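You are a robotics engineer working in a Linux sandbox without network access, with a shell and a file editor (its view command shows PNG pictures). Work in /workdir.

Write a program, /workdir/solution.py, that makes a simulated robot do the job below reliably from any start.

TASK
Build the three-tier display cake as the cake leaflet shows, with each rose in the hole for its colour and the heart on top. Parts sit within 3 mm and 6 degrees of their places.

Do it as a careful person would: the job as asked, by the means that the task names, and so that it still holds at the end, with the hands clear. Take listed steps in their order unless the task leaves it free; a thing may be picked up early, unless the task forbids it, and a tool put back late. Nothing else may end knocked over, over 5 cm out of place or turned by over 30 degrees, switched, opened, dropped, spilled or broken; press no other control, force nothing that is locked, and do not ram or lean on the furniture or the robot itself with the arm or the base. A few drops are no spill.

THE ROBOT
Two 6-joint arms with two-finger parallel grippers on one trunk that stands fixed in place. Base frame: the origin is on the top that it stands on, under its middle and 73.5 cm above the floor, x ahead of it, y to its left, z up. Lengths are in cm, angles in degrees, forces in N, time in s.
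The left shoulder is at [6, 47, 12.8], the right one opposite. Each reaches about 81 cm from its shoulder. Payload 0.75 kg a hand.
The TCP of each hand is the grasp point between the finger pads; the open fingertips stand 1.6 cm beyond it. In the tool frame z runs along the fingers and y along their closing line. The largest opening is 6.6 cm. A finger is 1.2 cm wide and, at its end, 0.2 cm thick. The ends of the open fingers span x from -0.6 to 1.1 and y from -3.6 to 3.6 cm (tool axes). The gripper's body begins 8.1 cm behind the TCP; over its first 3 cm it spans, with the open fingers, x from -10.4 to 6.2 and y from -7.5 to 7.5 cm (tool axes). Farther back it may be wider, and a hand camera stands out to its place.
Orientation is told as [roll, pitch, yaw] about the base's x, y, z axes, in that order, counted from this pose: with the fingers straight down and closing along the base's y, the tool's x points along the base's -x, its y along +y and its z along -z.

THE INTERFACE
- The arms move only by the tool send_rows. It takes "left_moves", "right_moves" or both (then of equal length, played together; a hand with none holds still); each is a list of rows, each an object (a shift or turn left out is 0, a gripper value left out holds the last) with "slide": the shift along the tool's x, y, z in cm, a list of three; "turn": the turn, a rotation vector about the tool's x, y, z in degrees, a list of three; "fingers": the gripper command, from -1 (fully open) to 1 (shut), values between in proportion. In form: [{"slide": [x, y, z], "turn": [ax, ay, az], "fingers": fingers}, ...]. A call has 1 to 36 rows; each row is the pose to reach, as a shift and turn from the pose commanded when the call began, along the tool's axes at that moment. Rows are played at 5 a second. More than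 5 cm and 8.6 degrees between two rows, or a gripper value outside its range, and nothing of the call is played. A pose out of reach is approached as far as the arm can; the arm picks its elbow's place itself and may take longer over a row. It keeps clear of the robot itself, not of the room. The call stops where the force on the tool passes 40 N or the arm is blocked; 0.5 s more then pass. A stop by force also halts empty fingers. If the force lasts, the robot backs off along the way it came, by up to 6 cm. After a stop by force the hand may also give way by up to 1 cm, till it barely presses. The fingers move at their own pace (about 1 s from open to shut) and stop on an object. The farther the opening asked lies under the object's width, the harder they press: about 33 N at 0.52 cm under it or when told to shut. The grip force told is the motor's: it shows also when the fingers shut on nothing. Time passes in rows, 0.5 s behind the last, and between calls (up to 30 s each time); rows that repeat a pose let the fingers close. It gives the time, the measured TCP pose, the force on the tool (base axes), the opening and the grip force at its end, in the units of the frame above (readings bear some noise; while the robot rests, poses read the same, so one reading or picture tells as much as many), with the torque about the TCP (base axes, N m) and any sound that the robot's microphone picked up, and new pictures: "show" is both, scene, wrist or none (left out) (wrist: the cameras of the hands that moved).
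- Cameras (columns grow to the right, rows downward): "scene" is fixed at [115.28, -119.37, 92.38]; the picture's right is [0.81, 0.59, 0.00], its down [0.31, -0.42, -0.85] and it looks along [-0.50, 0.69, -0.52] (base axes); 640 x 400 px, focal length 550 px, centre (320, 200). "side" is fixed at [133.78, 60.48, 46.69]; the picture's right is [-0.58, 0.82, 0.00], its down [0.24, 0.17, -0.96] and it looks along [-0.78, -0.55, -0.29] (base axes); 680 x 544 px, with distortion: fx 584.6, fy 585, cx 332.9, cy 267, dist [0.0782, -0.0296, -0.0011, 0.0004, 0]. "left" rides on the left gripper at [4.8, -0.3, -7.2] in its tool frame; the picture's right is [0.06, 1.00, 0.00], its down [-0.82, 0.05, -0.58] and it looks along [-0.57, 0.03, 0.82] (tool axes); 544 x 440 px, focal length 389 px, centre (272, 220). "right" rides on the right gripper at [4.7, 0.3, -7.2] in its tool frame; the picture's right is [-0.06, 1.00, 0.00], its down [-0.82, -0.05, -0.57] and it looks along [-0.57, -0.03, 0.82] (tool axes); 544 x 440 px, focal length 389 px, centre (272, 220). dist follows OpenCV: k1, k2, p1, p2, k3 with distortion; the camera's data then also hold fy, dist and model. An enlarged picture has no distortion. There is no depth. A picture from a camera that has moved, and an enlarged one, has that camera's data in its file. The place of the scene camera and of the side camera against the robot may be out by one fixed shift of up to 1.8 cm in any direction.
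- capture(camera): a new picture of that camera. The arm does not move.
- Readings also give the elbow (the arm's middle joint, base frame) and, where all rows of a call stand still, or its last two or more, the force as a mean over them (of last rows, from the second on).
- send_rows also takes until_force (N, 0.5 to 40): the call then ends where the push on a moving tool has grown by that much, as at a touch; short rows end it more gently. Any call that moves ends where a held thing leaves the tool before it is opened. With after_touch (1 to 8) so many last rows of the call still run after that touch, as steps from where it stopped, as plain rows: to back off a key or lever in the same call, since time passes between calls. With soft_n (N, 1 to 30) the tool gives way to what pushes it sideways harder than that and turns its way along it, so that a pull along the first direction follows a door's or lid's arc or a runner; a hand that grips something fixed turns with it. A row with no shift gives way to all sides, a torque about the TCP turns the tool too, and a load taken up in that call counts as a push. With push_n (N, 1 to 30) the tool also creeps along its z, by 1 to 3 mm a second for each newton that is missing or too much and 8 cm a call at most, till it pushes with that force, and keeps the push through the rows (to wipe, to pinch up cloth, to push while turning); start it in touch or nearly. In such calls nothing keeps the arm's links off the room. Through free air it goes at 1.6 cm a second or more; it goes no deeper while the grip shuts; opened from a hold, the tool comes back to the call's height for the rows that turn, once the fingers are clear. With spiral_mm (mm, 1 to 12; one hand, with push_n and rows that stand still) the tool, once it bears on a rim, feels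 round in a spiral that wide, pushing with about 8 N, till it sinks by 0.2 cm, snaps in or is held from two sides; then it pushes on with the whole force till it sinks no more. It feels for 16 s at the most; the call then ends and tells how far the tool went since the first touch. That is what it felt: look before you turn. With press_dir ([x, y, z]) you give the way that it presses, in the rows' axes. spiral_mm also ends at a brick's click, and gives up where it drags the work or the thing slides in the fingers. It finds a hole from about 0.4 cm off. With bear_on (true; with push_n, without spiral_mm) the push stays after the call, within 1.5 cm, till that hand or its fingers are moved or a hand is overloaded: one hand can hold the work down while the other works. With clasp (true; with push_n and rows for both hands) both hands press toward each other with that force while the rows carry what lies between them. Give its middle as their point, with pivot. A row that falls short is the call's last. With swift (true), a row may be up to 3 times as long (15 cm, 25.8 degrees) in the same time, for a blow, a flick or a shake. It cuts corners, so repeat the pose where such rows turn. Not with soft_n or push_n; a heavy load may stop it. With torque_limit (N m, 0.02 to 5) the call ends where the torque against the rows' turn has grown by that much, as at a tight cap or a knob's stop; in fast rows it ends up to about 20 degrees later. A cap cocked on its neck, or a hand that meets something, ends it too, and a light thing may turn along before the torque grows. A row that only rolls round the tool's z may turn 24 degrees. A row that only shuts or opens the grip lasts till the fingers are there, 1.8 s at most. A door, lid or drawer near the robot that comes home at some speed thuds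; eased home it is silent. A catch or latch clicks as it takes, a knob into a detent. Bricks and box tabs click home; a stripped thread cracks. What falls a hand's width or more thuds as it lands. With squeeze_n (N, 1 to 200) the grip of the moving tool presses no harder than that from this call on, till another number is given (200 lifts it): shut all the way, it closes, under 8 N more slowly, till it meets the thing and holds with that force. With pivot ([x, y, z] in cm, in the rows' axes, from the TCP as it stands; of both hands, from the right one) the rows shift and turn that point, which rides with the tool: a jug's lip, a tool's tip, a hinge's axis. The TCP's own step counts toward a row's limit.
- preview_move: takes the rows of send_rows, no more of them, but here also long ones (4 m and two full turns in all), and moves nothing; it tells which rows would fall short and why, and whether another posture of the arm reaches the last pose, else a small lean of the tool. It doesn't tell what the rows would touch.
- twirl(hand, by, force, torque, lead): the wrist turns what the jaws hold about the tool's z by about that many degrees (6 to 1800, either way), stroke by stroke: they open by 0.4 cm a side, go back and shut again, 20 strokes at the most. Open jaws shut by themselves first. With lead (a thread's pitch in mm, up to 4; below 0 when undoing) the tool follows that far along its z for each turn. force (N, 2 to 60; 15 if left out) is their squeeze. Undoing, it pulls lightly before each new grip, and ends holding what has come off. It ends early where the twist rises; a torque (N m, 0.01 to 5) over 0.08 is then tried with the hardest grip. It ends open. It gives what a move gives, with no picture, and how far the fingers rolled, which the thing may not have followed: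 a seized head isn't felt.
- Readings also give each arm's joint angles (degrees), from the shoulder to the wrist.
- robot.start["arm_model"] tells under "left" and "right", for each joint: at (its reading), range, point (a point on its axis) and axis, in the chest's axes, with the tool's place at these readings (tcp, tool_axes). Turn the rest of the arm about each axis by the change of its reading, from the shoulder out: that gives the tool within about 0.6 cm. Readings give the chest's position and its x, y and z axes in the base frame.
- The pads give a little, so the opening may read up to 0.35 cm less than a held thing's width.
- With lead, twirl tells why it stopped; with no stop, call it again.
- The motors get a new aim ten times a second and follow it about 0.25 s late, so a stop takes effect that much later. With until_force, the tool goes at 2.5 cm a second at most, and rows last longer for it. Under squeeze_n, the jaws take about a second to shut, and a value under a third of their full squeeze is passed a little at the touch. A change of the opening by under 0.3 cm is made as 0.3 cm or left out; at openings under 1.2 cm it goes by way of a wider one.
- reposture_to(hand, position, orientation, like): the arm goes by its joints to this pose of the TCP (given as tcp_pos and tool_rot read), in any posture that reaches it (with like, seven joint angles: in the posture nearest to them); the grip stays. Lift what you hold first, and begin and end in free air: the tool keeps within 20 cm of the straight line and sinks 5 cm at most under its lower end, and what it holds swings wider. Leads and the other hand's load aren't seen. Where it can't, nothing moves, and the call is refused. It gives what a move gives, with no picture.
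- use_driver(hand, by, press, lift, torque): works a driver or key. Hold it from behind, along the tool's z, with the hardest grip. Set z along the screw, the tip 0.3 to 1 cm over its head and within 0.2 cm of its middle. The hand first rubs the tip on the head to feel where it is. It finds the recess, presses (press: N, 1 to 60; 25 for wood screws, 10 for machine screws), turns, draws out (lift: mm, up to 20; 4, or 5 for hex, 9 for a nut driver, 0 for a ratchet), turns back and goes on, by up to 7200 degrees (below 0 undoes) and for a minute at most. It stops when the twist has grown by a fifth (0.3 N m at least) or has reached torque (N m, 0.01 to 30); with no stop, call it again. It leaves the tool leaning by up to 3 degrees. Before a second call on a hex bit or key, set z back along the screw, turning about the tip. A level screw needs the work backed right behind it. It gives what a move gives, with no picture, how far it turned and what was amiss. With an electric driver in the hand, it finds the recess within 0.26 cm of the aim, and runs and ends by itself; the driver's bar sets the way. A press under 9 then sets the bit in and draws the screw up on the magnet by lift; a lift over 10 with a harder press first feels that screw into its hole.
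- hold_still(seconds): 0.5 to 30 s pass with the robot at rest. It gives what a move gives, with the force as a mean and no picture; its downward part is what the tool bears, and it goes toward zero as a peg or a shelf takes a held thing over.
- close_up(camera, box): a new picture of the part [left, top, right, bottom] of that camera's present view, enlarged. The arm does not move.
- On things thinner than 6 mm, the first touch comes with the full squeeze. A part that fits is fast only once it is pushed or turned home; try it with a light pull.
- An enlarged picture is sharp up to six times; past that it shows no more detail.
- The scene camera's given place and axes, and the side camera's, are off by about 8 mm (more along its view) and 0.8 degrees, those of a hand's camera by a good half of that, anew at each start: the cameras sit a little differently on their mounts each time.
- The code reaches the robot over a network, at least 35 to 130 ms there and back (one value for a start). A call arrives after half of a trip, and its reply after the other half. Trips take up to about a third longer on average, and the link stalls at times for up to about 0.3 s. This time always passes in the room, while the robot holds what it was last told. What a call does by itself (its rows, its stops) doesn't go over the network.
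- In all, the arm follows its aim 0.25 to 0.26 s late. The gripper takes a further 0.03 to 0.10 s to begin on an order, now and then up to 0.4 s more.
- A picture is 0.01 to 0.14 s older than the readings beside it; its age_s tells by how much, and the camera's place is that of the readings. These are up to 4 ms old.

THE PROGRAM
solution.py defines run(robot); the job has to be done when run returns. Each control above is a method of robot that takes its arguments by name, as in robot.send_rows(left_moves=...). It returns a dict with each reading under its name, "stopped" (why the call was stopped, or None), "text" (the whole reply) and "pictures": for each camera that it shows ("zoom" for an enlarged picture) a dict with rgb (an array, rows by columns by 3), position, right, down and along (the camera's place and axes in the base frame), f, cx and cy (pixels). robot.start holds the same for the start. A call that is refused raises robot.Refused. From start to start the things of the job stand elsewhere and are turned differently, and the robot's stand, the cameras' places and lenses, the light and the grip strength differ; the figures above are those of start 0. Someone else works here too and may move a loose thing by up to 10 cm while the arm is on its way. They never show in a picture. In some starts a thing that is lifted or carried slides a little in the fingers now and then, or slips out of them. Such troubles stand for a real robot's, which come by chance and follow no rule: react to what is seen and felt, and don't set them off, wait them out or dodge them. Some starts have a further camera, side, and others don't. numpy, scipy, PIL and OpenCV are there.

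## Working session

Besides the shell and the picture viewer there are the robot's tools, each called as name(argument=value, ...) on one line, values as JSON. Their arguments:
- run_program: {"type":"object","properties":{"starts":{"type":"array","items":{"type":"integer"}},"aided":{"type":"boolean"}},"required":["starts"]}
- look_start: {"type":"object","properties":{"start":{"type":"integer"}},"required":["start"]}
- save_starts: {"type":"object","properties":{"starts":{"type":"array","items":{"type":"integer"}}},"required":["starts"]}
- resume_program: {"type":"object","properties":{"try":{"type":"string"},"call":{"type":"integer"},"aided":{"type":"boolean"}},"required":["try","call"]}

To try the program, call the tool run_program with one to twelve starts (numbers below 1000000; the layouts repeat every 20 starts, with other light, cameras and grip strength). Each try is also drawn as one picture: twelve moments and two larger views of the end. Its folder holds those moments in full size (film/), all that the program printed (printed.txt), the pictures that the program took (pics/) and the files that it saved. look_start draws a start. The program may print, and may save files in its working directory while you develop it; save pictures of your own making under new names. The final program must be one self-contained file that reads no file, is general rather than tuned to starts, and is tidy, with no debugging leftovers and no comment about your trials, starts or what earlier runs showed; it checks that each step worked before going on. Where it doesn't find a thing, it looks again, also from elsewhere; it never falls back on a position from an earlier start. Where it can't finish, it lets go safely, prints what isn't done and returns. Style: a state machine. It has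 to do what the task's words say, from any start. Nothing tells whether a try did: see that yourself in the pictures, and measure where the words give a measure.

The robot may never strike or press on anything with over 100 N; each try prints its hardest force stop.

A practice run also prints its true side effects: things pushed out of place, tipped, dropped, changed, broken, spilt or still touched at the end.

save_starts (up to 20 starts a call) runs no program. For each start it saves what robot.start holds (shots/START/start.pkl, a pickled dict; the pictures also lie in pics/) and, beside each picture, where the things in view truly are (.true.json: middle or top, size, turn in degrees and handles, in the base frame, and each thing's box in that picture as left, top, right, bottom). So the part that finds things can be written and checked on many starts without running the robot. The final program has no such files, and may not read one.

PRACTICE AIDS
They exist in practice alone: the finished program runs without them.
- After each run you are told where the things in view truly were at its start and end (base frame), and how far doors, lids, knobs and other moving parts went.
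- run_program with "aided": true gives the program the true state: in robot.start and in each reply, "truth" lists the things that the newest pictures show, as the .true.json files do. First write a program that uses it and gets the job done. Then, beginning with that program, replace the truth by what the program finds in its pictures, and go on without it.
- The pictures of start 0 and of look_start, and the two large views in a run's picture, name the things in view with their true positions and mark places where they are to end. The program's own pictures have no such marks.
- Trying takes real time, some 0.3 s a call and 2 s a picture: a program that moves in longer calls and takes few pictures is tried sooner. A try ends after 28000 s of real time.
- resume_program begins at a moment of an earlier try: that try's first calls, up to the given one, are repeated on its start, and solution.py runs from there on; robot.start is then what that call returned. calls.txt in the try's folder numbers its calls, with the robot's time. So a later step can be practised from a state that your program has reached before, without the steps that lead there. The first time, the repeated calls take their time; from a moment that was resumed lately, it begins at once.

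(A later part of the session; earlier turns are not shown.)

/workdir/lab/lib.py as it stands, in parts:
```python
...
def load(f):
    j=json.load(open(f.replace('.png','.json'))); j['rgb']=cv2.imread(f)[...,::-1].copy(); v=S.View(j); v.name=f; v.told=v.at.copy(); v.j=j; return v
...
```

```bash
cd /workdir && cat src/55_calibration.py src/60_arm.py && cut -c1-220 src/20_kit.py && cat exp/dev.py
```

```text
# ---------------------------------------------------------------------------------------------- calibration

class Calibration:
    """What an arm's readings miss, learnt from where pictures show its hand to be.

    The values are the joints' offsets, a step of the arm's base and a step of the tool.
    """

    USUAL = np.r_[np.zeros(12), -0.155, np.zeros(5)]
    DEVIATION = np.array([0.9, 0.3, 0.4, 2.6, 1.4, 2.5, 1.6, 1.6, 0.15, 0.25, 0.3, 0.01, 0.04, 0.04, 0.05, 0.12, 0.08, 0.01])
    UNEXPLAINED = spread(0.03, 0.09)

    def __init__(self, shoulder):
        self.shoulder = shoulder
        self.sightings = {}
        self.take(self.USUAL)
        self.doubt = np.diag(self.DEVIATION ** 2)

    def take(self, values):
        self.values = values
        self.base, self.tip = pose(self.shoulder + values[6:9], turn(values[9:12])), pose(values[12:15], turn(values[15:]))

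    def links(self, q):
        elbow, wrist, tool = links(np.zeros(3), q + self.values[:6])
        return apply(self.base, elbow), apply(self.base, wrist), self.base @ tool @ self.tip

    def joints_for(self, tool):
        return joints_for(np.zeros(3), inverse(self.base) @ tool @ inverse(self.tip)) - self.values[:6]

    def tools(self, q):
        """The tool's poses at sets of joints, and how they change with the values."""
        values, poses = self.values, []
        for step in np.vstack([1e-3 * np.eye(len(values)), np.zeros(len(values))]):
            self.take(values + step)
            poses.append(self.links(q)[2])
        return poses[-1], np.stack([steps_between(poses[-1], other) * 1e3 for other in poses[:-1]], -1)

    def hand(self, q):
        """The hand at one set of joints, with its doubt."""
        (at,), (rates,) = self.tools(q[None])
        return Thing(at, rates @ self.doubt @ rates.T + 2 * self.UNEXPLAINED)

    def learn(self, q, at, firmness):
        """Takes in a pose of the tool, with the inverse of its covariance.  It replaces one at like joints."""
        self.sightings[tuple(q // 3)] = q, at, firmness @ np.linalg.inv(np.eye(6) + self.UNEXPLAINED @ firmness)
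        q, seen, firmness = map(np.array, zip(*self.sightings.values()))
        weight, prior = np.ones(len(q)), np.diag(self.DEVIATION ** -2)
        for repeat in range(4):
            expected, rates = self.tools(q)
            error = steps_between(expected, seen)
            if repeat:
                weight = 1 / (1 + np.einsum("ni,nij,nj->n", error, firmness, error) / 15)
            pull = np.swapaxes(rates, 1, 2) @ (firmness * weight[:, None, None])
            self.doubt = np.linalg.inv(prior + (pull @ rates).sum(0))
            self.take(self.values + self.doubt @ (np.einsum("nij,nj->i", pull, error) + prior @ (self.USUAL - self.values)))

# ---------------------------------------------------------------------------------------------- the arms

FRICTION_LAG = np.array([0.30, 0.62, 0.40, 0.15, 0.17, 0.30])  # how far each joint trails its aim when it moves
LEAST_STEP = np.array([0.3, 0.4, 0.35, 0.3, 0.3, 0.4])  # a joint that breaks loose jumps about so far
LANDING_SPREAD = np.array([0.12, 0.17, 0.15, 0.12, 0.12, 0.15])
LIFTS = ((3, 0), (6, 0), (6, 3), (10, 2), (15, 5), (21, 8), (28, 12))  # ways up and toward the shoulder, for detours
JOINT_SETS = np.array(list(itertools.product((False, True), repeat=6)))[1:]


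class Interrupted(Exception):
    """A move ended early, or what was to be done can't go on as planned."""


class Arm:
    """One arm.  `q` are the joints as read, `aim` the joints as commanded, `hand` is where the tool truly is."""

    def __init__(self, robot, side):
        self.robot, self.side, self.shoulder = robot, side, SHOULDERS[side]
        self.calibration, self.correction = Calibration(self.shoulder), np.eye(4)
        self.hand, self.held = Thing(np.eye(4)), None
        self.note(robot.start)
        self.mount = inverse(links(self.shoulder, self.q)[2]) @ camera_pose(robot.start["pictures"][side])
        self.extra_sag, self.opening_asked = np.zeros(6), FULL_OPENING
        self.aim, self.aim_known = self.q - self.sag(self.q), False

    def note(self, reply):
        rot = Rotation.from_euler("xyz", reply[self.side + "_tool_rot"], degrees=True).as_matrix() @ FINGERS_DOWN
        self.q = joints_for(self.shoulder, pose(reply[self.side + "_tcp_pos"], rot))
        self.opening = reply[self.side + "_gripper_width"]
        self.hand.at = self.tool_at(self.q)
        return reply

    def believe(self, hand):
        """Takes the hand's present pose and doubt as given, also for the poses near it."""
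        self.correction = hand.at @ inverse(self.calibration.links(self.q)[2])
        self.hand.at, self.hand.doubt = hand.at, hand.doubt

    def picture(self):
        return self.robot.capture(camera=self.side)["pictures"][self.side]

    def is_laden(self):
        return self.held is not None and self.held.kind in TIER_TOP

    def tool_at(self, q):
        return self.correction @ self.calibration.links(q)[2]

    def joints_for(self, tool):
        return self.calibration.joints_for(inverse(self.correction) @ tool)

    def balls(self, q, opening):
        """Balls that cover the hand (without its fingers) and the forearm at sets of joints."""
        elbow, wrist, tool = self.calibration.links(q)
        along = wrist[..., None, :] + (elbow - wrist)[..., None, :] * np.linspace(0.15, 1, 7)[:, None]
        forearm = np.concatenate([along, np.full(along.shape[:-1] + (1,), 3.8)], -1)
        return np.concatenate([moved_balls(tool, palm_balls(opening)), forearm], -2)

    def fingers(self):
        """The kinds of the two fingers and their poses in the tool's axes."""
        return [(kind, pose([0, side * self.opening / 2, 0])) for kind, side in (("finger+", 1), ("finger-", -1))]

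    def bodies(self):
        """The arm as it stands now."""
        upper_arm = np.linspace([*self.shoulder, 5], [*self.calibration.links(self.q)[0], 5], 6)
        return [Cloud(np.vstack([self.balls(self.q, self.opening), upper_arm]))] + [
            Body(kind, self.hand.at @ at) for kind, at in self.fingers()]

    def gaps(self, q, bodies, enough):
        """The least gap of the arm, and of what it holds, to the bodies at each set of joints."""
        tools, opening = self.tool_at(q), max(self.opening, self.opening_asked)
        balls = [self.balls(q, opening), moved_balls(tools, finger_balls(opening)[::3])]
        if self.held:
            balls.append(moved_balls(tools @ self.held.offset, body_balls(self.held.kind)))
        return clearance(np.concatenate(balls, -2), [body for body in bodies if body is not self.held], enough)

    def route(self, goal, bodies, margin=2.5):
        """Joint angles that lead clear of the bodies to the goal, or None.  Near its ends the margin is less."""
        ends = np.array([self.q, goal])
        end_places, end_gaps = self.tool_at(ends)[:, :3, 3], self.gaps(ends, bodies, margin)

        def is_free(start, end):
            q = np.linspace(start, end, int(np.abs((end - start) * [1, 1, 0.8, 0.4, 0.4, 0.25]).max() / 1.5) + 3)
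            tools = self.tool_at(q)
            needed = (end_gaps - 0.15 + 0.3 * length(tools[:, None, :3, 3] - end_places)).min(1)
            if self.is_laden() and angle_between((tools @ self.held.offset)[:, :3, 2], UP).max() > 25:
                return False
            return (self.gaps(q, bodies, margin) >= np.minimum(needed, margin - 0.01)).all()

        if is_free(*ends):
            return [goal]
        lifted = []
        for q in ends:
            tool, inward = self.tool_at(q), -heading(q[0])
            options = self.joints_for(np.array([raised(tool, rise * UP + back * inward) for rise, back in LIFTS]))
            lifted.append([q] + [option for option in options if spare_travel(option) > 0 and is_free(q, option)])
        paths = [[a, b] for a in lifted[0] for b in lifted[1]]
        paths += [[a, (a + b) / 2 - [0, up, 0, 0, 0, 0], b] for a, b in paths for up in (10, 25)]
        paths.sort(key=lambda path: np.abs(np.diff([self.q, *path, goal], axis=0)).max(1).sum())
        for _ in range(150):
            a, b = (options[RANDOM.integers(len(options))] for options in lifted)
            paths.append([a, (a + b) / 2 + RANDOM.normal([0, -15, 0, 0, 0, 0], [25, 15, 20, 30, 25, 30]), b])
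        for path in paths:
            if spare_travel(path[1]) > -0.1 and all(is_free(a, b) for a, b in zip(path, path[1:])):
                path = [self.q, *path, goal]
                return [b for a, b in zip(path, path[1:]) if np.abs(a - b).max() > 1e-6]
        return None

    def sag(self, q):
        """How far the joints give under the weight of the arm and its load."""
        upper, fore = np.sin(np.radians([q[1] + ELBOW_BEND, q[1] + q[2]]))
        out, sideways, _ = spin(2, -q[0]) @ links(self.shoulder, q)[2][:3, 2]
        return np.array([0, 0.6 + upper - 0.2 * out, 0.55 + 0.3 * out, -0.55 * sideways * fore, 0.05, 0]) + self.extra_sag

    def take_known_aim(self, q):
        """Goes to a posture by the joints, which also tells what pose later rows are counted from."""
        tool = links(self.shoulder, q)[2]
        orientation = Rotation.from_matrix(tool[:3, :3] @ FINGERS_DOWN).as_euler("xyz", degrees=True)
        sign = -1 if self.side == "left" else 1
        like = np.insert(q * [sign, 1, 1, sign, 1, sign], 2, 0)
        self.note(self.robot.reposture_to(hand=self.side, position=tool[:3, 3].tolist(), orientation=orientation.tolist(),
                                          like=like.tolist()))
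        self.aim, self.aim_known, self.extra_sag = q, True, np.zeros(6)

    def send(self, aims, pace=1.0, rest=1, **options):
        """Plays joint aims as rows; a pace under 1 makes the rows shorter."""
        rows = []
        for start, end in zip([self.aim] + list(aims), aims):
            tools = links(self.shoulder, np.linspace(start, end, 9))[2]
            way = length(np.diff(tools[:, :3, 3], axis=0)).max() * 8 / 4.2
            swing = length(steps_between(tools[:-1], tools[1:])[:, 3:]).max() * 8 / 8.0
            count = int(max(way, swing, np.abs(end - start).max() / 12) / pace) + 1
            rows += list(np.linspace(start, end, count + 1)[1:])
        rows += [rows[-1]] * rest
        while rows:
            now, rows = rows[:22], rows[22:]
            steps = inverse(links(self.shoulder, self.aim)[2]) @ links(self.shoulder, now)[2]
            fingers = float(np.clip(1 - 2 * self.opening_asked / FULL_OPENING, -1, 1))
            moves = [{"slide": s[:3, 3].tolist(), "turn": turn_of(s[:3, :3]).tolist(), "fingers": fingers} for s in steps]
            reply = self.note(self.robot.send_rows(**{self.side + "_moves": moves}, **options))
            self.aim = now[-1]
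            if reply["stopped"]:
                self.aim, self.aim_known = self.q - self.sag(self.q), False
                raise Interrupted(f"the {self.side} arm was stopped: {reply['stopped']}")

    def follow(self, path, pace=1.0, in_touch=False):
        """Moves through joint angles, aiming ahead for weight and friction, and learns from where it lands."""
        aims = []
        for start, end in zip([self.q] + list(path), path):
            moving = np.clip((end - start) / 0.15, -1, 1)
            aims += [q - self.sag(q) + FRICTION_LAG * moving for q in (start, end)]
        self.send(aims, pace)
        if not in_touch:
            self.extra_sag += 0.5 * np.abs(moving) * np.clip(self.q - end, -3, 3)

    def slide(self, shift, pace=0.5, in_touch=False):
        """Moves the tool straight, without turning it."""
        tools = [raised(self.hand.at, shift * share) for share in np.linspace(0, 1, int(length(shift) / 2.5) + 2)[1:]]
        self.follow(np.clip(self.joints_for(np.array(tools)), JOINT_LOW, JOINT_HIGH), pace, in_touch)

    def fine_step(self, goal, point, tolerance):
        """Joints that bring a point of the tool nearest to its goal when as few joints as needed break loose.

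        The tolerance is a covariance of the step.  It also returns the present error in units of the tolerance.
        """
        tools = self.tool_at(self.q + np.vstack([np.zeros(6), 0.01 * np.eye(6)])) @ pose(point)
        whiten = np.linalg.inv(np.linalg.cholesky(tolerance))
        rates = whiten @ steps_between(tools[[0] * 6], tools[1:]).T / 0.01
        error = whiten @ steps_between(tools[:1], (goal @ pose(point))[None])[0]
        options = []
        for chosen in JOINT_SETS:
            step = np.linalg.solve((rates * chosen).T @ (rates * chosen) + 0.01 * np.eye(6), (rates * chosen).T @ error)
            step = np.sign(step) * np.maximum(np.abs(step), LEAST_STEP) * chosen
            options.append((((error - rates @ step) ** 2).sum() + ((rates * chosen * LANDING_SPREAD) ** 2).sum(), step))
        return self.q + min(options, key=lambda option: option[0])[1], length(error)

    def settle(self, goal, point, tolerance, tries=10):
        """Corrects the tool's pose till it is within the tolerance; returns the error left, in units of it."""
        for attempt in range(tries + 1):
            q, error = self.fine_step(goal, point, tolerance)
            if error < 1 + 0.1 * attempt or attempt == tries:
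                return error
            self.follow([q], 0.3)

    def set_fingers(self, opening, **options):
        self.opening_asked = min(opening, FULL_OPENING)
        self.send([self.aim], rest=6, **options)

# ---------------------------------------------------------------------------------------------- the kit
# Every part has its origin at its lowest point as it stands in the cake, and its z axis upward.

BOARD_TOP = 1.2
RACKS = [  # x, y, half width, half length, top, radius of the bores, their offsets along y
    (-6.5, -27.5, 1.5, 7.8, 3.2, 0.61, (-6, 0, 6)),
    (-0.5, -27.5, 1.5, 7.8, 3.2, 0.61, (-6, 0, 6)),
    (6, -27.5, 1.2, 7.8, 3, 0.37, (-6, 0, 6)),
    (12.5, -27.5, 1.2, 7.8, 3, 0.37, (-6, 0, 6)),
    (7.5, 27.5, 1.2, 7.8, 3, 0.37, (-6, 0, 6)),
    (14, 27.5, 1.4, 1.4, 3.2, 0.37, (0,))]
MAT_X, MAT_Y = (-9.94, 20.72), (-37.2, 37.2)
TIER_TOP = {"bottom": 5.8, "middle": 5.1, "top": 4.5}
KNOB_TOP = {"middle": 7.3, "top": 6.7}
HOLES = {  # the holes in a tier for each kind of part
    "bottom": {"pillar": three(4.6, 180), "red": three(7.6, 180), "pink": three(7.6, 0)},
    "middle": {"pillar": three(2.9, 180), "yellow": three(4.4, 0)},
    "top": {}}
RINGS = {"pillar": (0.8, SOCKET), "red": (0.78, RED_RING), "pink": (0.78, PINK_RING), "yellow": (0.78, YELLOW_RING)}


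def board_shape():
    rim = np.array([-0.7, 0.7])
    blocks = [(box(MAT_X + rim, MAT_Y + rim, (0, BOARD_TOP - 0.01)), OTHER),
              (box(MAT_X, MAT_Y, (BOARD_TOP - 0.01, BOARD_TOP)), MAT)]
    bores = []
    for x, y, wide, long, top, radius, offsets in RACKS:
        blocks.append((box((x - wide, x + wide), (y - long, y + long), (BOARD_TOP, top)), RACK))
        bores += [disc(x, y + offset, top, radius, BORE) for offset in offsets]
    return Shape(bores, blocks)


def leaflet_shape():
    sheet = [(x + d, y, z) for x, z in ((0, 0), (-13.54, 27.01)) for d in (0, -0.3) for y in (-21, 21)]
    return Shape(blocks=[(sheet, LEAFLET), (box((-19.16, 0), (-21, 21), (0, 0.1)), LEAFLET)])


def tier_shape(name, icing, plate, plate_top, ribbon_top, below=None):
    top, under = TIER_TOP[name], 0.8 if below else 0
    profiles = [(0, 0, [
        (under, 0, PLATE), (under, plate - (0.25 if below else 0), PLATE), (plate_top - 0.1, plate, PLATE),
        (plate_top, plate, PLATE), (plate_top, icing + 0.28, TRIM), (plate_top + 0.3, icing + 0.28, TRIM),
        (plate_top + 0.45, icing + 0.02, TRIM), (ribbon_top, icing + 0.02, ICING), (top - 0.34, icing, ICING),
        (top - 0.1, icing - 0.1, ICING), (top, icing - 0.34, ICING), (top, 0, None)])]
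    drums = [(0, 0, under, plate_top + 0.3, plate), (0, 0, plate_top, top, icing)]
    for kind, holes in HOLES[name].items():
        profiles += [disc(x, y, top, *RINGS[kind]) for x, y, _ in holes]
    if below:
        knob = KNOB_TOP[name]
        profiles += [(0, 0, [(top, 0.87, KNOB), (knob, 0.87, KNOB), (knob, 0, None)]), disc(0, 0, knob, 0.32, BORE)]
        profiles += [(x, y, [(0, 0, FOOT), (0, 0.88, FOOT), (under, 0.95, None)]) for x, y, _ in HOLES[below]["pillar"]]
        drums += [(0, 0, top, knob, 0.87)] + [(x, y, 0, under, 0.95) for x, y, _ in HOLES[below]["pillar"]]
    return Shape(profiles, drums=drums)


def pillar_shape():
    return Shape([(0, 0, [
        (0, 0, SPIGOT), (0, 0.42, SPIGOT), (0.32, 0.56, SPIGOT), (1.8, 0.56, PILLAR), (1.8, 0.99, PILLAR),
        (2.06, 0.99, PILLAR), (2.43, 0.76, PILLAR), (5.26, 0.7, PILLAR), (5.47, 0.99, PILLAR), (5.8, 0.99, PILLAR),
        (5.8, 0.56, CAP), (6.11, 0.56, CAP), (6.5, 0.31, CAP), (6.5, 0, None)])],
        drums=[(0, 0, 0, 6.5, 0.55), (0, 0, 1.8, 5.75, 0.97)])


def rose_shape(colour):
    return Shape([(0, 0, [
        (0, 0, STEM), (0, 0.06, STEM), (0.46, 0.28, STEM), (1.67, 0.28, STEM), (1.67, 0.63, STEM),
        (1.96, 1.04, colour), (2.35, 1.25, colour), (3.05, 1.34, colour), (3.43, 0.95, colour), (3.69, 0.4, colour),
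        (3.69, 0, None)])], drums=[(0, 0, 0, 1.7, 0.3), (0, 0, 1.65, 3.7, 0.75), (0, 0, 2.0, 3.35, 1.3)])


def heart_shape():
    lobe = (1.1, 4.98, 0) + 1.14 * heading(np.arange(-25, 151, 25))
    half = [(-0.1, 2.47), (0.1, 2.47), (1.53, 3.73), *lobe[:, :2]]
    pin = [(0, 0, PIN), (0, 0.12, PIN), (0.4, 0.28, PIN), (1.76, 0.28, PIN), (1.76, 0.71, PIN), (2.06, 0.71, PIN),
           (2.68, 0.3, PIN), (2.68, 0, None)]
    halves = [([(x, side * y, z) for y, z in half for x in (-0.31, 0.31)], HEART) for side in (1, -1)]
    return Shape([(0, 0, pin)], halves, [(0, 0, 0, 1.8, 0.3), (0, 0, 1.8, 2.7, 0.7)])


def finger_shape(side):
    """A finger in the tool's axes, as it stands when the gripper is shut."""
    wedge = box((-0, 0.99), (0, side * 0.16), (1.6,)) + box((-2.23, 2.21), (side * 0.61, side * 2.9), (-4.55,))
    section = (1.76, -4.91, 0) + 1.05 * heading(np.array([-100, -60, -20, 10, 35, 60, 100, 180]))
    return Shape(blocks=[(wedge, FINGER), ([(x, side * y, z) for x, z, _ in section for y in (0.5, 4)], FINGER)])


SHAPES = {
    "board": board_shape(), "leaflet": leaflet_shape(), "pillar": pillar_shape(), "heart": heart_shape(),
    "bottom": tier_shape("bottom", 9.2, 10.55, 0.82, 2.17),
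    "middle": tier_shape("middle", 5.8, 6.37, 1, 2.46, below="bottom"),
    "top": tier_shape("top", 3.6, 4.17, 1, 2.47, below="middle"),
    "red": rose_shape(RED), "pink": rose_shape(PINK), "yellow": rose_shape(YELLOW),
    "finger+": finger_shape(1), "finger-": finger_shape(-1),
    "clutter": Shape(blocks=[(box((22, 74), (-52, 52), (0, 9)), OTHER)])}  # where things not yet found may lie

# ======================= development hook (not part of the final program)
import pickle, time, traceback, glob, os, sys
np.set_printoptions(precision=2,suppress=True,linewidth=220)
LOG=[]; LOOKS=[]; STATES=[]; DEV=dict(n=0,t=0,truth=None)
class Recorder:
    def __init__(s,robot): s.robot=robot; s.start=robot.start; s.Refused=robot.Refused; s.keep('start',{},robot.start)
    def keep(s,name,k,r):
        d={a:b for a,b in r.items() if a not in('pictures','text','arm_model')}
        d['pictures']={c:{a:b for a,b in p.items() if a!='rgb'} for c,p in r.get('pictures',{}).items()}
        d.update(call=name,args=k,n=DEV['n'],cpu=time.process_time()); LOG.append(d); DEV['t']=r.get('time_s',DEV['t'])
        for p in r.get('pictures',{}).values(): p['n']=DEV['n']
        if r.get('pictures') and r.get('truth'): DEV['truth']=r['truth']
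        if r.get('stopped'): print('   STOP',DEV['n'],r['text'][:300].replace('\n',' | '))
        if 'sound' in r: print('   SOUND',DEV['n'],r['sound'])
    def __getattr__(s,name):
        def f(**k):
            DEV['n']+=1; r=getattr(s.robot,name)(**k); s.keep(name,k,r); return r
        return f
_vinit=View.__init__
def vinit(s,picture,*a,**k): _vinit(s,picture,*a,**k); s.n=picture.get('n')
View.__init__=vinit
TK={'bottom tier':'bottom','middle tier':'middle','top tier':'top','pillar':'pillar','red rose':'red','pink rose':'pink','yellow rose':'yellow'}
def snapshot(scene,views,tag):
    for v in views:
        LOOKS.append(dict(n=v.n,tag=tag,at=v.at,f=v.f,centre=v.centre,cam=v.arm.side if v.arm else 'zoom',fit=getattr(v,'fit',None),riders=v.riders,
            clouds=[np.column_stack([c.centres,c.radii]) for c in v.obstacles if c.kind=='arm'],fingers=[(b.kind,b.at) for b in v.obstacles if b.kind!='arm'],
            bodies=[(b.kind,b.at,id(b),'seat' if b.seat else 'held' if b.bearer else '') for b in scene.bodies],missing=scene.missing(),truth=DEV['truth']))
_look=Scene.look
def look(s,arms,*a,**k):
    b=DEV['b']; p=b.part; at0=p.at if p else None; off0=p.offset if p else None; h0=[x.calibration.links(x.q)[2] for x in arms]
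    V=_look(s,arms,*a,**k); snapshot(s,V,DEV['state']); txt='   look %s'%[v.n for v in V]
    for x,v,h in zip(arms,V,h0): g=gap(h,x.hand.at); txt+=' %s fit %.2f hand %.2f/%.1f'%(x.side[0],v.fit,length(g[:3]),length(g[3:]))
    if p in s.bodies and DEV['state'] not in('survey','verify'):
        ag=agreement([o.seek(3) for o in outlines_of(V,[p],s.bodies)]); g=gap(at0,p.at); txt+=' | part a %.2f d%s %.0f'%(ag,g[:3],length(g[3:]))
        if b.target and b.arm.held: txt+=' | to target %s tilt %.1f'%(p.at[:3,3]-b.target.middle,angle_between(p.axis,b.target.at[:3,2]))+(' yaw %.1f'%gap(b.target.at,p.at)[5] if p.kind in SYMMETRY else '')
        elif DEV['state']=='withdraw' and b.place: txt+=' | to place %s tilt %.1f'%(p.at[:3,3]-b.place.middle,angle_between(p.axis,b.place.at[:3,2]))
        if b.arm.held and DEV['state']=='lift': g=gap(inverse(b.grasp[0]),p.offset,PAD); txt+=' | in hand %s w %.2f'%(g,b.arm.opening)
    print(txt); return V
Scene.look=look
def dump(b):
    r=b.robot.hold_still(seconds=.5)
    STATES.append(dict(n=DEV['n'],key=(r['time_s'],tuple(r['left_tcp_pos']),tuple(r['right_tcp_pos'])),pics={c:dict(p,rgb=np.zeros(p['rgb'].shape[:2]+(1,),bool)[...,:0]) for c,p in b.robot.start['pictures'].items()},
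        arms=[dict(values=a.calibration.values,doubt=a.calibration.doubt,sightings=dict(a.calibration.sightings),attrs={k:getattr(a,k) for k in('mount','aim','aim_known','extra_sag','opening_asked')}) for a in b.arms],
        camera=(b.scene.camera.at,b.scene.camera.doubt),bodies=[(x.kind,x.at,x.doubt) for x in b.scene.bodies],foreseen=set(b.foreseen)))
    return DEV['n']
def restore(robot):
    r=robot.start; key=(r['time_s'],tuple(r['left_tcp_pos']),tuple(r['right_tcp_pos'])); best=(1e9,None)
    for f in glob.glob('/workdir/runs/*/states.pkl'):
        for s in pickle.load(open(f,'rb')):
            d=abs(s['key'][0]-key[0])*.01+length(np.subtract(s['key'][1],key[1]))+length(np.subtract(s['key'][2],key[2]))
            if d<best[0]: best=d,s,f
    s=best[1]; print('resumed from',best[2],s['n'],round(best[0],2)); robot.start=dict(r,pictures=s['pics']); b=Builder(robot); DEV['n']=0
    for a,d in zip(b.arms,s['arms']):
        a.calibration.take(d['values']); a.calibration.doubt=d['doubt']; a.calibration.sightings=d['sightings']; a.__dict__.update(d['attrs']); a.note(r)
    b.scene.camera.at,b.scene.camera.doubt=s['camera']; b.scene.bodies=[Body(*x) for x in s['bodies']]; b.scene.board=b.scene.bodies[0]; b.foreseen=s['foreseen']
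    return b
def save():
    for name,x in(('log',LOG),('looks',LOOKS),('states',STATES)): pickle.dump(x,open(name+'.pkl','wb'))
class Enough(BaseException): pass
def wrap_state(name):
    f=getattr(Builder,name)
    @functools.wraps(f)
    def g(b):
        DEV['state']=name; extra=''
        if name=='choose' and not any(a.held for a in b.arms) and not b.scene.lost_at:
            extra=' RESUME %d'%dump(b)
            if sum(bool(x.seat) for x in b.scene.bodies)>=LIMIT['seated'] or b.visits['approach']>=LIMIT['transfers']: raise Enough
        if name=='approach':
            T=b.part.at@b.grasp[0]; extra=' %s %s axis %s tool z %s y %s -> %s'%(b.part.kind,b.part.middle,b.part.axis,T[:3,2],T[:3,1],b.place.middle)
        print('[%d t%d cpu%d] %s%s'%(DEV['n'],DEV['t'],time.process_time(),name,extra),flush=True); return f(b)
    setattr(Builder,name,g)
for name,f in list(Builder.__dict__.items()):
    if name in STATE_NAMES: wrap_state(name)
def run(robot):
    robot=Recorder(robot); out=sys.stdout; sys.stdout=open('trace.txt','w',buffering=1)
    try:
        if robot.start['time_s']>1: b=DEV['b']=restore(robot); b.run(b.choose)
        else: b=DEV['b']=Builder(robot); b.run(b.prepare)
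    except Enough: pass
    except Exception: traceback.print_exc(file=sys.stdout); traceback.print_exc(file=out)
    save(); sys.stdout.close(); sys.stdout=out
    import resource
    print('seated',sum(bool(x.seat) for x in b.scene.bodies),'visits',{k:b.visits[k] for k in('survey','approach','recover')},'calls',DEV['n'],'cpu',round(time.process_time()),'MB',resource.getrusage(0).ru_maxrss//1024)
```

```bash
cd /workdir && cat src/70_plan.py && cat lab/lib.py | cut -c1-250 && ls runs/013_start8 runs/013_start8/pics | head -80
```

```text
# ---------------------------------------------------------------------------------------------- places

SUNK = {"pillar": 1.8, "red": 1.67, "pink": 1.67, "yellow": 1.67, "heart": 1.76, "middle": 0.7, "top": 0.7}
PILLAR_RISE = 4.0  # from a tier's top to the feet of the next
SYMMETRY = {"heart": 6, "middle": 3, "top": 3}  # how many turns of a part about its axis fit its place
LEAFLET_STEPS = [("bottom", ("pillar",)), ("bottom", ("pink", "red")), ("bottom", ("middle",)), ("middle", ("pillar",)),
                 ("middle", ("yellow",)), ("middle", ("top",)), ("top", ("heart",))]


class Place(Thing):
    """Where a part of some kind can be put on a bearer.  `sunk` is how deep it goes in; at 0 it only lies there."""

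    def __init__(self, kind, bearer, offset, sunk):
        super().__init__(bearer.at @ offset, bearer=bearer)
        self.kind, self.sunk, self.final = kind, sunk, bearer.kind in TIER_TOP
        self.turns = 1 if kind in SYMMETRY and not sunk else SYMMETRY.get(kind, len(SPINS))
        self.drops = (0, 1.0) if kind in ROSES and self.final else (0,)  # a stem that is well in slides home by itself

    def holds(self, body):
        """Whether a body sits in this place, as far as pictures can tell."""
        if body.kind != self.kind:
            return False
        at = inverse(self.at) @ body.at
        turned = wrap(bearing(at[:3, 0]), 360 / SYMMETRY[self.kind]) if self.kind in SYMMETRY else 0
        tilt_limit = 14 if self.kind in ROSES else 5
        middle = np.array([0, 0, 2.7]) if self.kind in ROSES else body.shape.middle
        return length(apply(at, middle) - middle) < 0.27 and angle_between(at[:3, 2], UP) < tilt_limit and abs(turned) < 6


@functools.cache
def places_on(tier, kind):
    """The places on a tier for a kind of part."""
    if kind == "heart":
        offsets = [UP * (KNOB_TOP[tier.kind] - SUNK[kind])]
    elif kind in TIER_TOP:
        offsets = [UP * (TIER_TOP[tier.kind] + PILLAR_RISE)]
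    else:
        offsets = HOLES[tier.kind][kind] + UP * (TIER_TOP[tier.kind] - SUNK[kind])
    return [Place(kind, tier, pose(offset), SUNK[kind]) for offset in offsets]


def resting_places(kind, board, bodies):
    """Where a part can be put down to be taken anew: free bores of the racks first, then free spots to lie on."""
    loose = [body for body in bodies if body.kind not in ("table", "board")]

    def room(points):
        return np.min([body.distance(apply(board.at, points), 9) for body in loose], 0)

    if kind in SMALL_PARTS:
        bores = np.array([(x, y + offset, top) for x, y, _, _, top, radius, offsets in RACKS for offset in offsets
                          if (radius > 0.5) == (kind == "pillar")])
        for bore in bores[room(bores) > 2]:
            yield Place(kind, board, pose(bore - SUNK[kind] * UP), SUNK[kind])
    shape = SHAPES[kind]
    spots = np.array(list(itertools.product(np.arange(-17, 19, 1.0), np.arange(-50, 51, 1.0), [0])))
    beyond = np.maximum(np.maximum(MAT_X[0] - spots[:, 0], spots[:, 0] - MAT_X[1]), np.abs(spots[:, 1]) - MAT_Y[1])
    spots[:, 2] = np.where(beyond < 0, BOARD_TOP, 0)
    racks = np.min([length(np.maximum(np.abs(spots[:, :2] - (x, y)) - (wide, long), 0)) for x, y, wide, long, *_ in RACKS], 0)
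    free = np.minimum.reduce([room(spots + UP), racks + 1, np.abs(beyond - 0.4) + 1]) - shape.radius
    free[apply(board.at, spots)[:, 0] > 62] = 0
    worth = np.minimum(free, 3) - 0.02 * np.abs(spots[:, 1]) - 0.5 * (beyond > 0)
    rest = pose(shape.half[0] * UP, spin(1, 90)) @ pose(-shape.middle) if kind in SMALL_PARTS else pose()
    for _ in range(14):
        best = np.where(free > 0.7, worth, -np.inf).argmax()
        if free[best] > 0.7:
            free[length(spots - spots[best]) < 7] = 0
            for angle in range(0, 360 if kind in SMALL_PARTS else 120, 30):
                yield Place(kind, board, pose(spots[best], spin(2, angle)) @ rest, 0)


# ---------------------------------------------------------------------------------------------- grasps

PAD = np.array([0.45, 0, 1.0])  # where the fingers are to bear on a part, in the tool's axes
SPINS = np.arange(0, 360, 10)
TILTS = (-120, -100, -80, -65, -55, -45, -35, -20, 0, 15, 27, 36, 43, 50, 56, 62, 68, 75, 82, 90, 105, 120, 140, 160)
FINGER_ROOM = 0.3  # the least between each open finger and the part
STAND_OFF = 4.5  # how far the hand keeps from a grasp before and after it
FINGER_GAP, HAND_GAP = 0.3, 1.0  # the gaps to other things that count as one unit of safety


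@dataclasses.dataclass
class Grip:
    """A way to pinch a part about a centre (y, z), with the closing line leaning out of the part's level.

    The hand can turn about that line (tilts) and about the part's axis (spins).  The pads lie `short` of the centre.
    """

    centre: tuple
    width: float
    worth: float = 0
    lean: float = 0
    short: float = 0
    spins: tuple = tuple(SPINS)
    tilts: tuple = TILTS

    def tools(self, tilt):
        """The tool's poses in the part's axes, for all spins."""
        pad = pose([-self.short * np.sign(tilt), *self.centre], spin(0, self.lean) @ tool_rot(0, tilt))
        return pose(rot=spin(2, SPINS)) @ pad @ pose(-PAD)


ROSE_GRIPS = [Grip((0, 2.9), 2.6), *(Grip((0, 2.75), 2.6, -0.5, lean, tilts=TILTS[3:18]) for lean in (20, -20)),
              *(Grip((0, 1.85), 3.7, -0.7, lean, tilts=(90,)) for lean in (90, -90))]
GRIPS = {
    "pillar": [Grip((0, 3.5), 1.8, 0.2), Grip((0, 4.2), 1.8)],
    "heart": [Grip((0, 4.4), 0.62, 0.3, spins=(90, 270)), Grip((0, 4.9), 4.5, 0.1, spins=(0, 180)),
              Grip((0, 4.9), 4.5, 0, 0, 0.45, (0, 180)),
              *(Grip((0.56 * side, 4.44), 3.8, -0.3, 45 * side, 0.45, (0, 180)) for side in (1, -1))],
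    "middle": [Grip((0, 6.4), 1.74, tilts=TILTS[8:18])], "top": [Grip((0, 5.8), 1.74, tilts=TILTS[8:18])],
    **dict.fromkeys(ROSES, ROSE_GRIPS)}


class Grasps:
    """The ways to hold a kind of part: a table of tool poses in the part's axes, by grip and tilt and then by spin."""

    def __init__(self, kind):
        rows = [(grip, tilt) for grip in GRIPS[kind] for tilt in grip.tilts]
        self.kind, self.widths = kind, np.array([grip.width for grip, _ in rows])
        self.tools = np.array([grip.tools(tilt) for grip, tilt in rows])
        self.allowed = np.array([np.isin(SPINS, grip.spins) for grip, _ in rows])
        self.worth = np.array([grip.worth - 0.006 * abs(tilt - 48) for grip, tilt in rows])[:, None]

    def safety(self, arm, at, bodies, allowed=True):
        """For each grasp on a part at a pose how safe the arm's posture is; 1 is ample, under 0 it can't be."""
        tools = at @ self.tools
        result = np.where(allowed, spare_travel(arm.joints_for(tools)), -1)
        for width in np.unique(self.widths):
            some = (result > 0) & (self.widths == width)[:, None]
            if some.any():
                result[some] = tool_safety(arm, tools[some], width + 2 * FINGER_ROOM, bodies, Body(self.kind, at))
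        return result

    def at_place(self, arm, place, bodies):
        """For each grasp how safely the part can be put in a place, at the best of its turns there."""
        table = np.max([self.safety(arm, raised(place.at, drop * UP), bodies) - 0.1 * drop for drop in place.drops], 0)
        return np.max([np.roll(table, shift, 1) for shift in range(0, len(SPINS), len(SPINS) // place.turns)], 0)

    def best(self, *tables):
        """The index of the best grasp for all of the tables, and its least safety."""
        least = np.min(tables, 0)
        merit = np.minimum(least, 1.2) + 0.1 * np.sum(tables, 0) + self.worth * np.clip(least, 0, 1)
        index = np.unravel_index(merit.argmax(), merit.shape)
        return index, least[index]


grasps_of = functools.cache(Grasps)


def tool_safety(arm, tools, opening, bodies, part):
    """How safe the arm is at tool poses where its open fingers stand about a part."""
    q = arm.joints_for(tools)
    result = np.minimum(spare_travel(q), spare_travel(arm.joints_for(raised(tools, 2 * UP))) + 0.5).clip(None, 2)
    some = result > 0
    result[some] = np.minimum(result[some], finger_clearance(tools[some], opening, bodies, 2 * FINGER_GAP) / FINGER_GAP)
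    some = result > 0
    result[some] = np.minimum(result[some], clearance(arm.balls(q[some], opening), bodies + [part], 2 * HAND_GAP) / HAND_GAP)
    return result


# ---------------------------------------------------------------------------------------------- planning

@dataclasses.dataclass
class Transfer:
    """A part that an arm is to take by a grasp (an index into the table) and put in a place."""

    arm: Arm
    part: Body
    place: Place
    grasp: tuple
    safety: float


class Planner:
    """Chooses transfers among bodies as they lie now, or as they will lie later."""

    def __init__(self, arms, board, bodies):
        self.arms, self.board, self.bodies = arms, board, bodies
        self.picking, self.placing = functools.cache(self.picking), functools.cache(self.placing)

    def others(self, part):
        return [body for body in self.bodies if body is not part]

    def picking(self, arm, part):
        grasps = grasps_of(part.kind)
        table = grasps.safety(arm, part.at, self.others(part), grasps.allowed)
        return np.minimum(table, 2 - 0.35 * part.failures[arm.side])

    def placing(self, arm, place):
        middle = apply(place.at, SHAPES[place.kind].middle)
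        return grasps_of(place.kind).at_place(arm, place, [body for body in self.bodies if length(body.middle - middle) > 1.5])

    def direct(self, part, place):
        """The safest way to bring a part to a place in one go."""
        best = grasps_of(part.kind).best
        return max((Transfer(arm, part, place, *best(self.picking(arm, part), self.placing(arm, place))) for arm in self.arms),
                   key=lambda transfer: transfer.safety)

    def allotted(self, parts, places):
        """Direct transfers that fill the places with parts of their kinds, shared out so that all are safest."""
        transfers = []
        for kind in sorted({place.kind for place in places}):
            table = [[self.direct(part, place) for place in places if place.kind == kind] for part in parts if part.kind == kind]
            if table:
                costs = [[-min(max(t.safety, 0), 1) ** 0.5 - 0.01 * t.safety for t in row] for row in table]
                transfers += [table[row][column] for row, column in zip(*linear_sum_assignment(costs))]
        return transfers

    def urgency(self, transfer, places):
        """How hard the transfer would be once the other places are filled."""
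        grasps = grasps_of(transfer.part.kind)
        filled = self.others(transfer.part) + [Body(p.kind, p.at) for p in places if p is not transfer.place]
        later = grasps.best(self.picking(transfer.arm, transfer.part), grasps.at_place(transfer.arm, transfer.place, filled))
        return 0.01 * length(transfer.place.middle - transfer.arm.shoulder) - min(later[1], 1)

    def detour(self, part, place, then):
        """A transfer to a resting place from which the part can go on to its place, among the bodies of a later plan."""
        grasps, best = grasps_of(part.kind), None
        takers = [arm for arm in self.arms if self.picking(arm, part).max() > 0]
        givers = [arm for arm in self.arms if then.placing(arm, place).max() > 0]
        if not takers or not givers:
            return None
        enough = min(1, max(self.picking(arm, part).max() for arm in takers) - 0.1,
                     max(then.placing(arm, place).max() for arm in givers) - 0.1)
        for rest in resting_places(part.kind, self.board, self.others(part) + then.others(part)):
            first = max((Transfer(arm, part, rest, *grasps.best(self.picking(arm, part), grasps.at_place(arm, rest, self.others(part))))
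                         for arm in takers), key=lambda transfer: transfer.safety)
            if first.safety > (best.safety if best else 0):
                onward = [grasps.best(grasps.safety(arm, rest.at, then.others(part), grasps.allowed), then.placing(arm, place))[1]
                          for arm in givers]
                first.safety = min(first.safety, max(onward))
                best = first if first.safety > (best.safety if best else 0) else best
            if best and best.safety >= enough:
                break
        return best

    def choose(self, parts, places):
        """The next transfer toward filling the places, or None."""
        transfers = self.allotted(parts, places)
        detours = None
        for needed in (0.7, 0.35, 0.02):
            safe = [transfer for transfer in transfers if transfer.safety >= needed]
            if safe:
                return max(safe, key=lambda transfer: self.urgency(transfer, places))
            if detours is None:
                pairs = [(t.part, t.place) for t in transfers]
                pairs += [(part, pairs[0][1]) for part in parts if pairs and part.kind == pairs[0][1].kind
                          and all(part is not other for other, _ in pairs)]
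                detours = [detour for detour in (self.detour(part, place, self) for part, place in pairs) if detour]
            detour = max(detours, key=lambda transfer: transfer.safety, default=None)
            if detour and detour.safety >= needed and detour.safety > 0.2 + max(t.safety for t in transfers):
                return detour
        return None

    def foresee(self, steps, tiers):
        """A transfer that fetches a part early which the growing cake would put out of reach, or None.

        `steps` are the leaflet's steps that are left, `tiers` the tiers that are in the cake.
        """
        loose = [body for body in self.bodies if body.kind in SUNK and not body.seat]
        cake, tiers = [body for body in self.bodies if body not in loose], dict(tiers)
        for index, (tier, kinds) in enumerate(steps):
            places = [place for kind in kinds for place in places_on(tiers[tier], kind)]
            waiting = [part for part in loose if any(part.kind in later for _, later in steps[index + 1:]) and part.kind not in kinds]
            if index and kinds != ("pillar",):
                then = Planner(self.arms, self.board, cake + waiting)
                for transfer in then.allotted(loose, places):
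                    detour = transfer.safety < 0.6 and self.detour(transfer.part, transfer.place, then)
                    if detour and detour.safety > max(transfer.safety, 0.1) + 0.25:
                        return detour
            placed = [Body(place.kind, place.at) for place in places]
            cake, tiers = cake + placed, {**tiers, **{body.kind: body for body in placed}}
        return None

    def set_down(self, arm, places):
        """The first of some places in which the arm can put what it holds, or else the safest: the part's pose there."""
        part, best = arm.held, (0, None)
        for place in places:
            turns = pose(rot=spin(2, np.arange(place.turns) * 360 / place.turns))
            poses = np.concatenate([raised(place.at, drop * UP) @ turns for drop in place.drops])
            tools = poses @ inverse(part.offset)
            safety = tool_safety(arm, tools, arm.opening + 2 * FINGER_ROOM, self.others(part), Body(part.kind, place.at))
            merit = np.minimum(safety, 1.3) - 0.2 * np.repeat(place.drops, place.turns)
            index = (merit - 0.002 * np.abs(arm.joints_for(tools) - arm.q).max(1)).argmax()
            if safety[index] > best[0]:
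                best = safety[index], Thing(poses[index], bearer=place)
            if best[0] > (0.02 if place.final else 0.6):
                break
        return best[1]


def widest_opening(tool, width, bodies):
    """The opening that leaves the fingers as much room to a part between them as to the things about it."""
    rooms = np.array([1.0, 0.8, 0.65, 0.5, 0.4, FINGER_ROOM])
    gaps = [finger_clearance(tool[None], width + 2 * room, bodies, 2)[0] for room in rooms]
    return min(width + 2 * rooms[(np.minimum(rooms, gaps) + 0.25 * rooms).argmax()], FULL_OPENING)


def way_out(arm, tool, bodies):
    """The freest straight way for the open hand from a pose, between back along the fingers and upward."""
    ways = unit([UP * share - tool[:3, 2] * (1 - share) for share in (0, 0.3, 0.6, 1)])
    merits = []
    for way in ways:
        tools = np.array([raised(tool, way * far) for far in (0.7, 1.4, 2.2, 3.2, STAND_OFF)])
        q = arm.joints_for(tools)
        merits.append(min(finger_clearance(tools, arm.opening_asked, bodies, 0.5).min(), spare_travel(q).min(),
                          clearance(arm.balls(q, arm.opening_asked), bodies, 1.5).min() / 3) - 0.03 * len(merits))
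    return ways[np.argmax(merits)]


def viewpoints(arm, point, away, elevations, bodies, screens):
    """Joints, clear of the bodies, at which the hand's camera sees a point past the screens; the nearest come first."""
    count = 1500
    outward = (spin(2, RANDOM.uniform(0, 360, count)) @ spin(1, 90 - RANDOM.uniform(*elevations, count)))[..., 2]
    eyes = point + outward * RANDOM.uniform(away, 1.25 * away, (count, 1))
    roll = np.where(RANDOM.random(count) < 0.6, RANDOM.normal(0, 20, count), RANDOM.uniform(-180, 180, count))
    rot = tool_rot(bearing(-outward), angle_between(outward, UP), roll) @ spin(1, 27)
    tools = pose(eyes - rot @ CAMERA_IN_TOOL, rot)
    q = arm.joints_for(tools)
    good = (spare_travel(q) > 1) & (np.abs(q[:, 3]) < 125) & (np.abs(tools[:, :2, 3] - [50, 0]) < [28, 60]).all(1)
    good[good] = arm.gaps(q[good], bodies, 3) > 2.8
    sight = np.linspace(point + 4 * outward[good], eyes[good], 12, axis=1)
    good[good] = clearance(np.pad(sight, ((0, 0), (0, 0), (0, 1))), screens, 1) > 0.8
    return sorted(q[good][:12], key=lambda joints: np.abs(joints - arm.q).max())
import os
os.environ.setdefault('OPENBLAS_NUM_THREADS','1')
import sys,types,glob,json,pickle,numpy as np,cv2
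sys.path.insert(0,'/workdir/lab')
np.set_printoptions(linewidth=200,suppress=True,precision=2)
def module(pat='/workdir/src/*.py'):
    S=types.ModuleType('sol'); sys.modules['sol']=S
    for f in sorted(glob.glob(pat)): exec(compile(open(f).read(),f,'exec'),S.__dict__)
    return S
S=module()
def load(f):
    j=json.load(open(f.replace('.png','.json'))); j['rgb']=cv2.imread(f)[...,::-1].copy(); v=S.View(j); v.name=f; v.told=v.at.copy(); v.j=j; return v
def wr(f,im): cv2.imwrite(f if '/' in f else '/workdir/v/'+f,np.ascontiguousarray(im[...,::-1]))
def grid(ims,cols):
    h=max(i.shape[0] for i in ims); w=max(i.shape[1] for i in ims)
    ims=[np.pad(i,((0,h-i.shape[0]),(0,w-i.shape[1]),(0,0))) for i in ims]
    ims+=[0*ims[0]]*(-len(ims)%cols)
    return np.vstack([np.hstack(ims[i:i+cols]) for i in range(0,len(ims),cols)])
def overlay(v,bodies,k=1,crop=None,text=None,spacing=2.5):
    im=cv2.resize(v.rgb,None,fx=k,fy=k,interpolation=cv2.INTER_CUBIC)
    pts=[o.found for o in S.outlines_of([v],bodies,bodies,spacing)]+[S.Outline(b,v,(),spacing).found for b in v.screens() if isinstance(b,S.Body)]
    for p in pts:
        for x,y in p: cv2.circle(im,(int((x+.5)*k*16-8),int((y+.5)*k*16-8)),12,(0,255,255),-1,cv2.LINE_AA,4)
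    if crop is not None: x0,y0,x1,y1=[max(0,int(c*k)) for c in crop]; im=im[y0:y1,x0:x1].copy()
    cv2.putText(im,text or getattr(v,'name','')[-16:],(3,14),0,.5,(0,0,255),2)
    return im
def raw_edges(o,reach):
    v=o.view
    if not len(o.own): return o
    px=v.project(S.apply(o.body.at,o.own))
    if not hasattr(v,'soft'): v.soft=cv2.GaussianBlur(v.rgb,(0,0),.8)
    t=np.arange(-reach-1,reach+1.01,.5); xy=(px[:,None]+t[None,:,None]*o.normals[:,None]).astype(np.float32)
    tang=(o.normals[:,::-1]*[1,-1]).astype(np.float32)[:,None]
    pr=sum(cv2.remap(v.soft,*(xy+s*tang).transpose(2,0,1).copy(),cv2.INTER_LINEAR,borderMode=cv2.BORDER_REPLICATE).astype(np.float32) for s in(-1,0,1))/3
    d=pr[:,2:]-pr[:,:-2]; t=t[1:-1]
    lum=d.mean(2,keepdims=True); g=np.sqrt((lum[...,0]*.8)**2+4*((d-lum)**2).sum(2))
    if o.body.shape.labels[:2]==[0,1]:   # mat edge: purple to wood
        m=(o.inner==S.MAT); g[m]=np.maximum((d[m]@[1,.6,-1.1]),0)
    peak=np.zeros_like(g); peak[:,1:-1]=np.where((g[:,1:-1]>=g[:,2:])&(g[:,1:-1]>g[:,:-2]),g[:,1:-1],0)
    i=np.clip((np.sqrt(peak)*np.exp(-.5*(t/(.7*reach))**2)).argmax(1),1,len(t)-2); n=np.arange(len(i))
    a,b,c=g[n,i-1],g[n,i],g[n,i+1]; off=np.clip(.5*(a-c)/(a-2*b+c-1e-6),-1,1)*.5
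    o.found=px+(t[i]+off)[:,None]*o.normals
    w=np.clip((peak[n,i]-2.5)/8,0,1)
    w*=np.where(np.isin(o.inner,(S.RED,S.PINK,S.YELLOW)),.3,1)*np.where((o.inner==S.PLATE)&(o.outer==S.TRIM)|(o.inner==S.TRIM)&(o.outer==-1),.15,1)*np.where(o.inner==S.RACK,.5,1)
    o.strength=w; return o
runs/013_start8:
calls.txt
film
film.png
log.pkl
looks.pkl
pics
printed.txt
solution.py
states.pkl
trace.txt

runs/013_start8/pics:
000_left.json
000_left.png
000_right.json
000_right.png
000_scene.json
000_scene.png
000_side.json
000_side.png
003_left.json
003_left.png
006_left.json
006_left.png
008_left.json
008_left.png
013_right.json
013_right.png
016_right.json
016_right.png
018_right.json
018_right.png
020_zoom.json
020_zoom.png
021_zoom.json
021_zoom.png
023_zoom.json
023_zoom.png
024_zoom.json
024_zoom.png
027_left.json
027_left.png
029_left.json
029_left.png
031_left.json
031_left.png
034_left.json
034_left.png
036_left.json
036_left.png
040_right.json
040_right.png
043_right.json
043_right.png
045_right.json
045_right.png
047_right.json
047_right.png
050_right.json
050_right.png
052_right.json
052_right.png
057_right.json
057_right.png
058_zoom.json
058_zoom.png
060_right.json
060_right.png
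061_zoom.json
061_zoom.png
068_right.json
068_right.png
069_zoom.json
069_zoom.png
070_zoom.json
070_zoom.png
072_right.json
072_right.png
075_right.json
```

```bash
cd /workdir && head -40 runs/013_start8/calls.txt | cut -c1-160; wc -l runs/013_start8/calls.txt; ls runs/013_start8/pics/*.png | wc -l; python3 -c "
import pickle
L=pickle.load(open('runs/013_start8/log.pkl','rb'))
print([(d['n'],list(d['pictures'])) for d in L if d['pictures']][:30])
"; ls runs/013_start8/pics/*.png | xargs -n1 basename | tr '\n' ' '
```

```text
1 1.7 s reposture_to
2 4.5 s send_rows
3 4.6 s capture
4 6.9 s send_rows
5 7.0 s capture
6 9.2 s send_rows
7 9.3 s capture
8 11.8 s send_rows
9 13.4 s reposture_to
10 16.2 s send_rows
11 16.4 s capture
12 18.6 s send_rows
13 18.7 s capture
14 21.0 s send_rows
15 21.1 s capture
16 23.4 s send_rows
17 23.6 s close_up
18 25.2 s close_up
19 25.6 s close_up
20 26.0 s close_up
21 31.0 s send_rows
22 31.1 s capture
23 33.5 s send_rows
24 33.7 s capture
25 35.9 s send_rows
26 36.0 s capture
27 39.2 s send_rows
28 39.4 s capture
29 41.5 s send_rows
30 41.6 s capture
31 45.3 s send_rows
32 47.8 s send_rows
33 47.9 s capture
34 51.1 s send_rows
35 51.2 s capture
36 53.4 s send_rows
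37 53.5 s capture
38 55.5 s send_rows
39 55.7 s capture
40 57.8 s send_rows
142 runs/013_start8/calls.txt
72
[(0, ['scene', 'right', 'left', 'side']), (3, ['left']), (5, ['left']), (7, ['left']), (11, ['right']), (13, ['right']), (15, ['right']), (17, ['zoom']), (18, ['zoom']), (19, ['zoom']), (20, ['zoom']), (22, ['left']), (24, ['left']), (26, ['left']), (28, ['left']), (30, ['left']), (33, ['right']), (35, ['right']), (37, ['right']), (39, ['right']), (41, ['right']), (43, ['right']), (46, ['right']), (47, ['zoom']), (49, ['right']), (50, ['zoom']), (55, ['right']), (56, ['zoom']), (57, ['zoom']), (59, ['right'])]
000_left.png 000_right.png 000_scene.png 000_side.png 003_left.png 006_left.png 008_left.png 013_right.png 016_right.png 018_right.png 020_zoom.png 021_zoom.png 023_zoom.png 024_zoom.png 027_left.png 029_left.png 031_left.png 034_left.png 036_left.png 040_right.png 043_right.png 045_right.png 047_right.png 050_right.png 052_right.png 057_right.png 058_zoom.png 060_right.png 061_zoom.png 068_right.png 069_zoom.png 070_zoom.png 072_right.png 075_right.png 076_zoom.png 078_right.png 081_right.png 085_right.png 086_zoom.png 088_right.png 089_zoom.png 094_right.png 095_zoom.png 098_right.png 099_zoom.png 100_zoom.png 104_left.png 106_left.png 110_right.png 112_right.png 117_right.png 118_zoom.png 121_right.png 122_zoom.png 129_right.png 130_zoom.png 133_right.png 134_zoom.png 135_zoom.png 139_left.png 141_left.png 145_right.png 147_right.png 151_right.png 152_zoom.png 154_right.png 155_zoom.png 162_right.png 163_zoom.png 164_zoom.png 166_right.png 168_right.png 
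```

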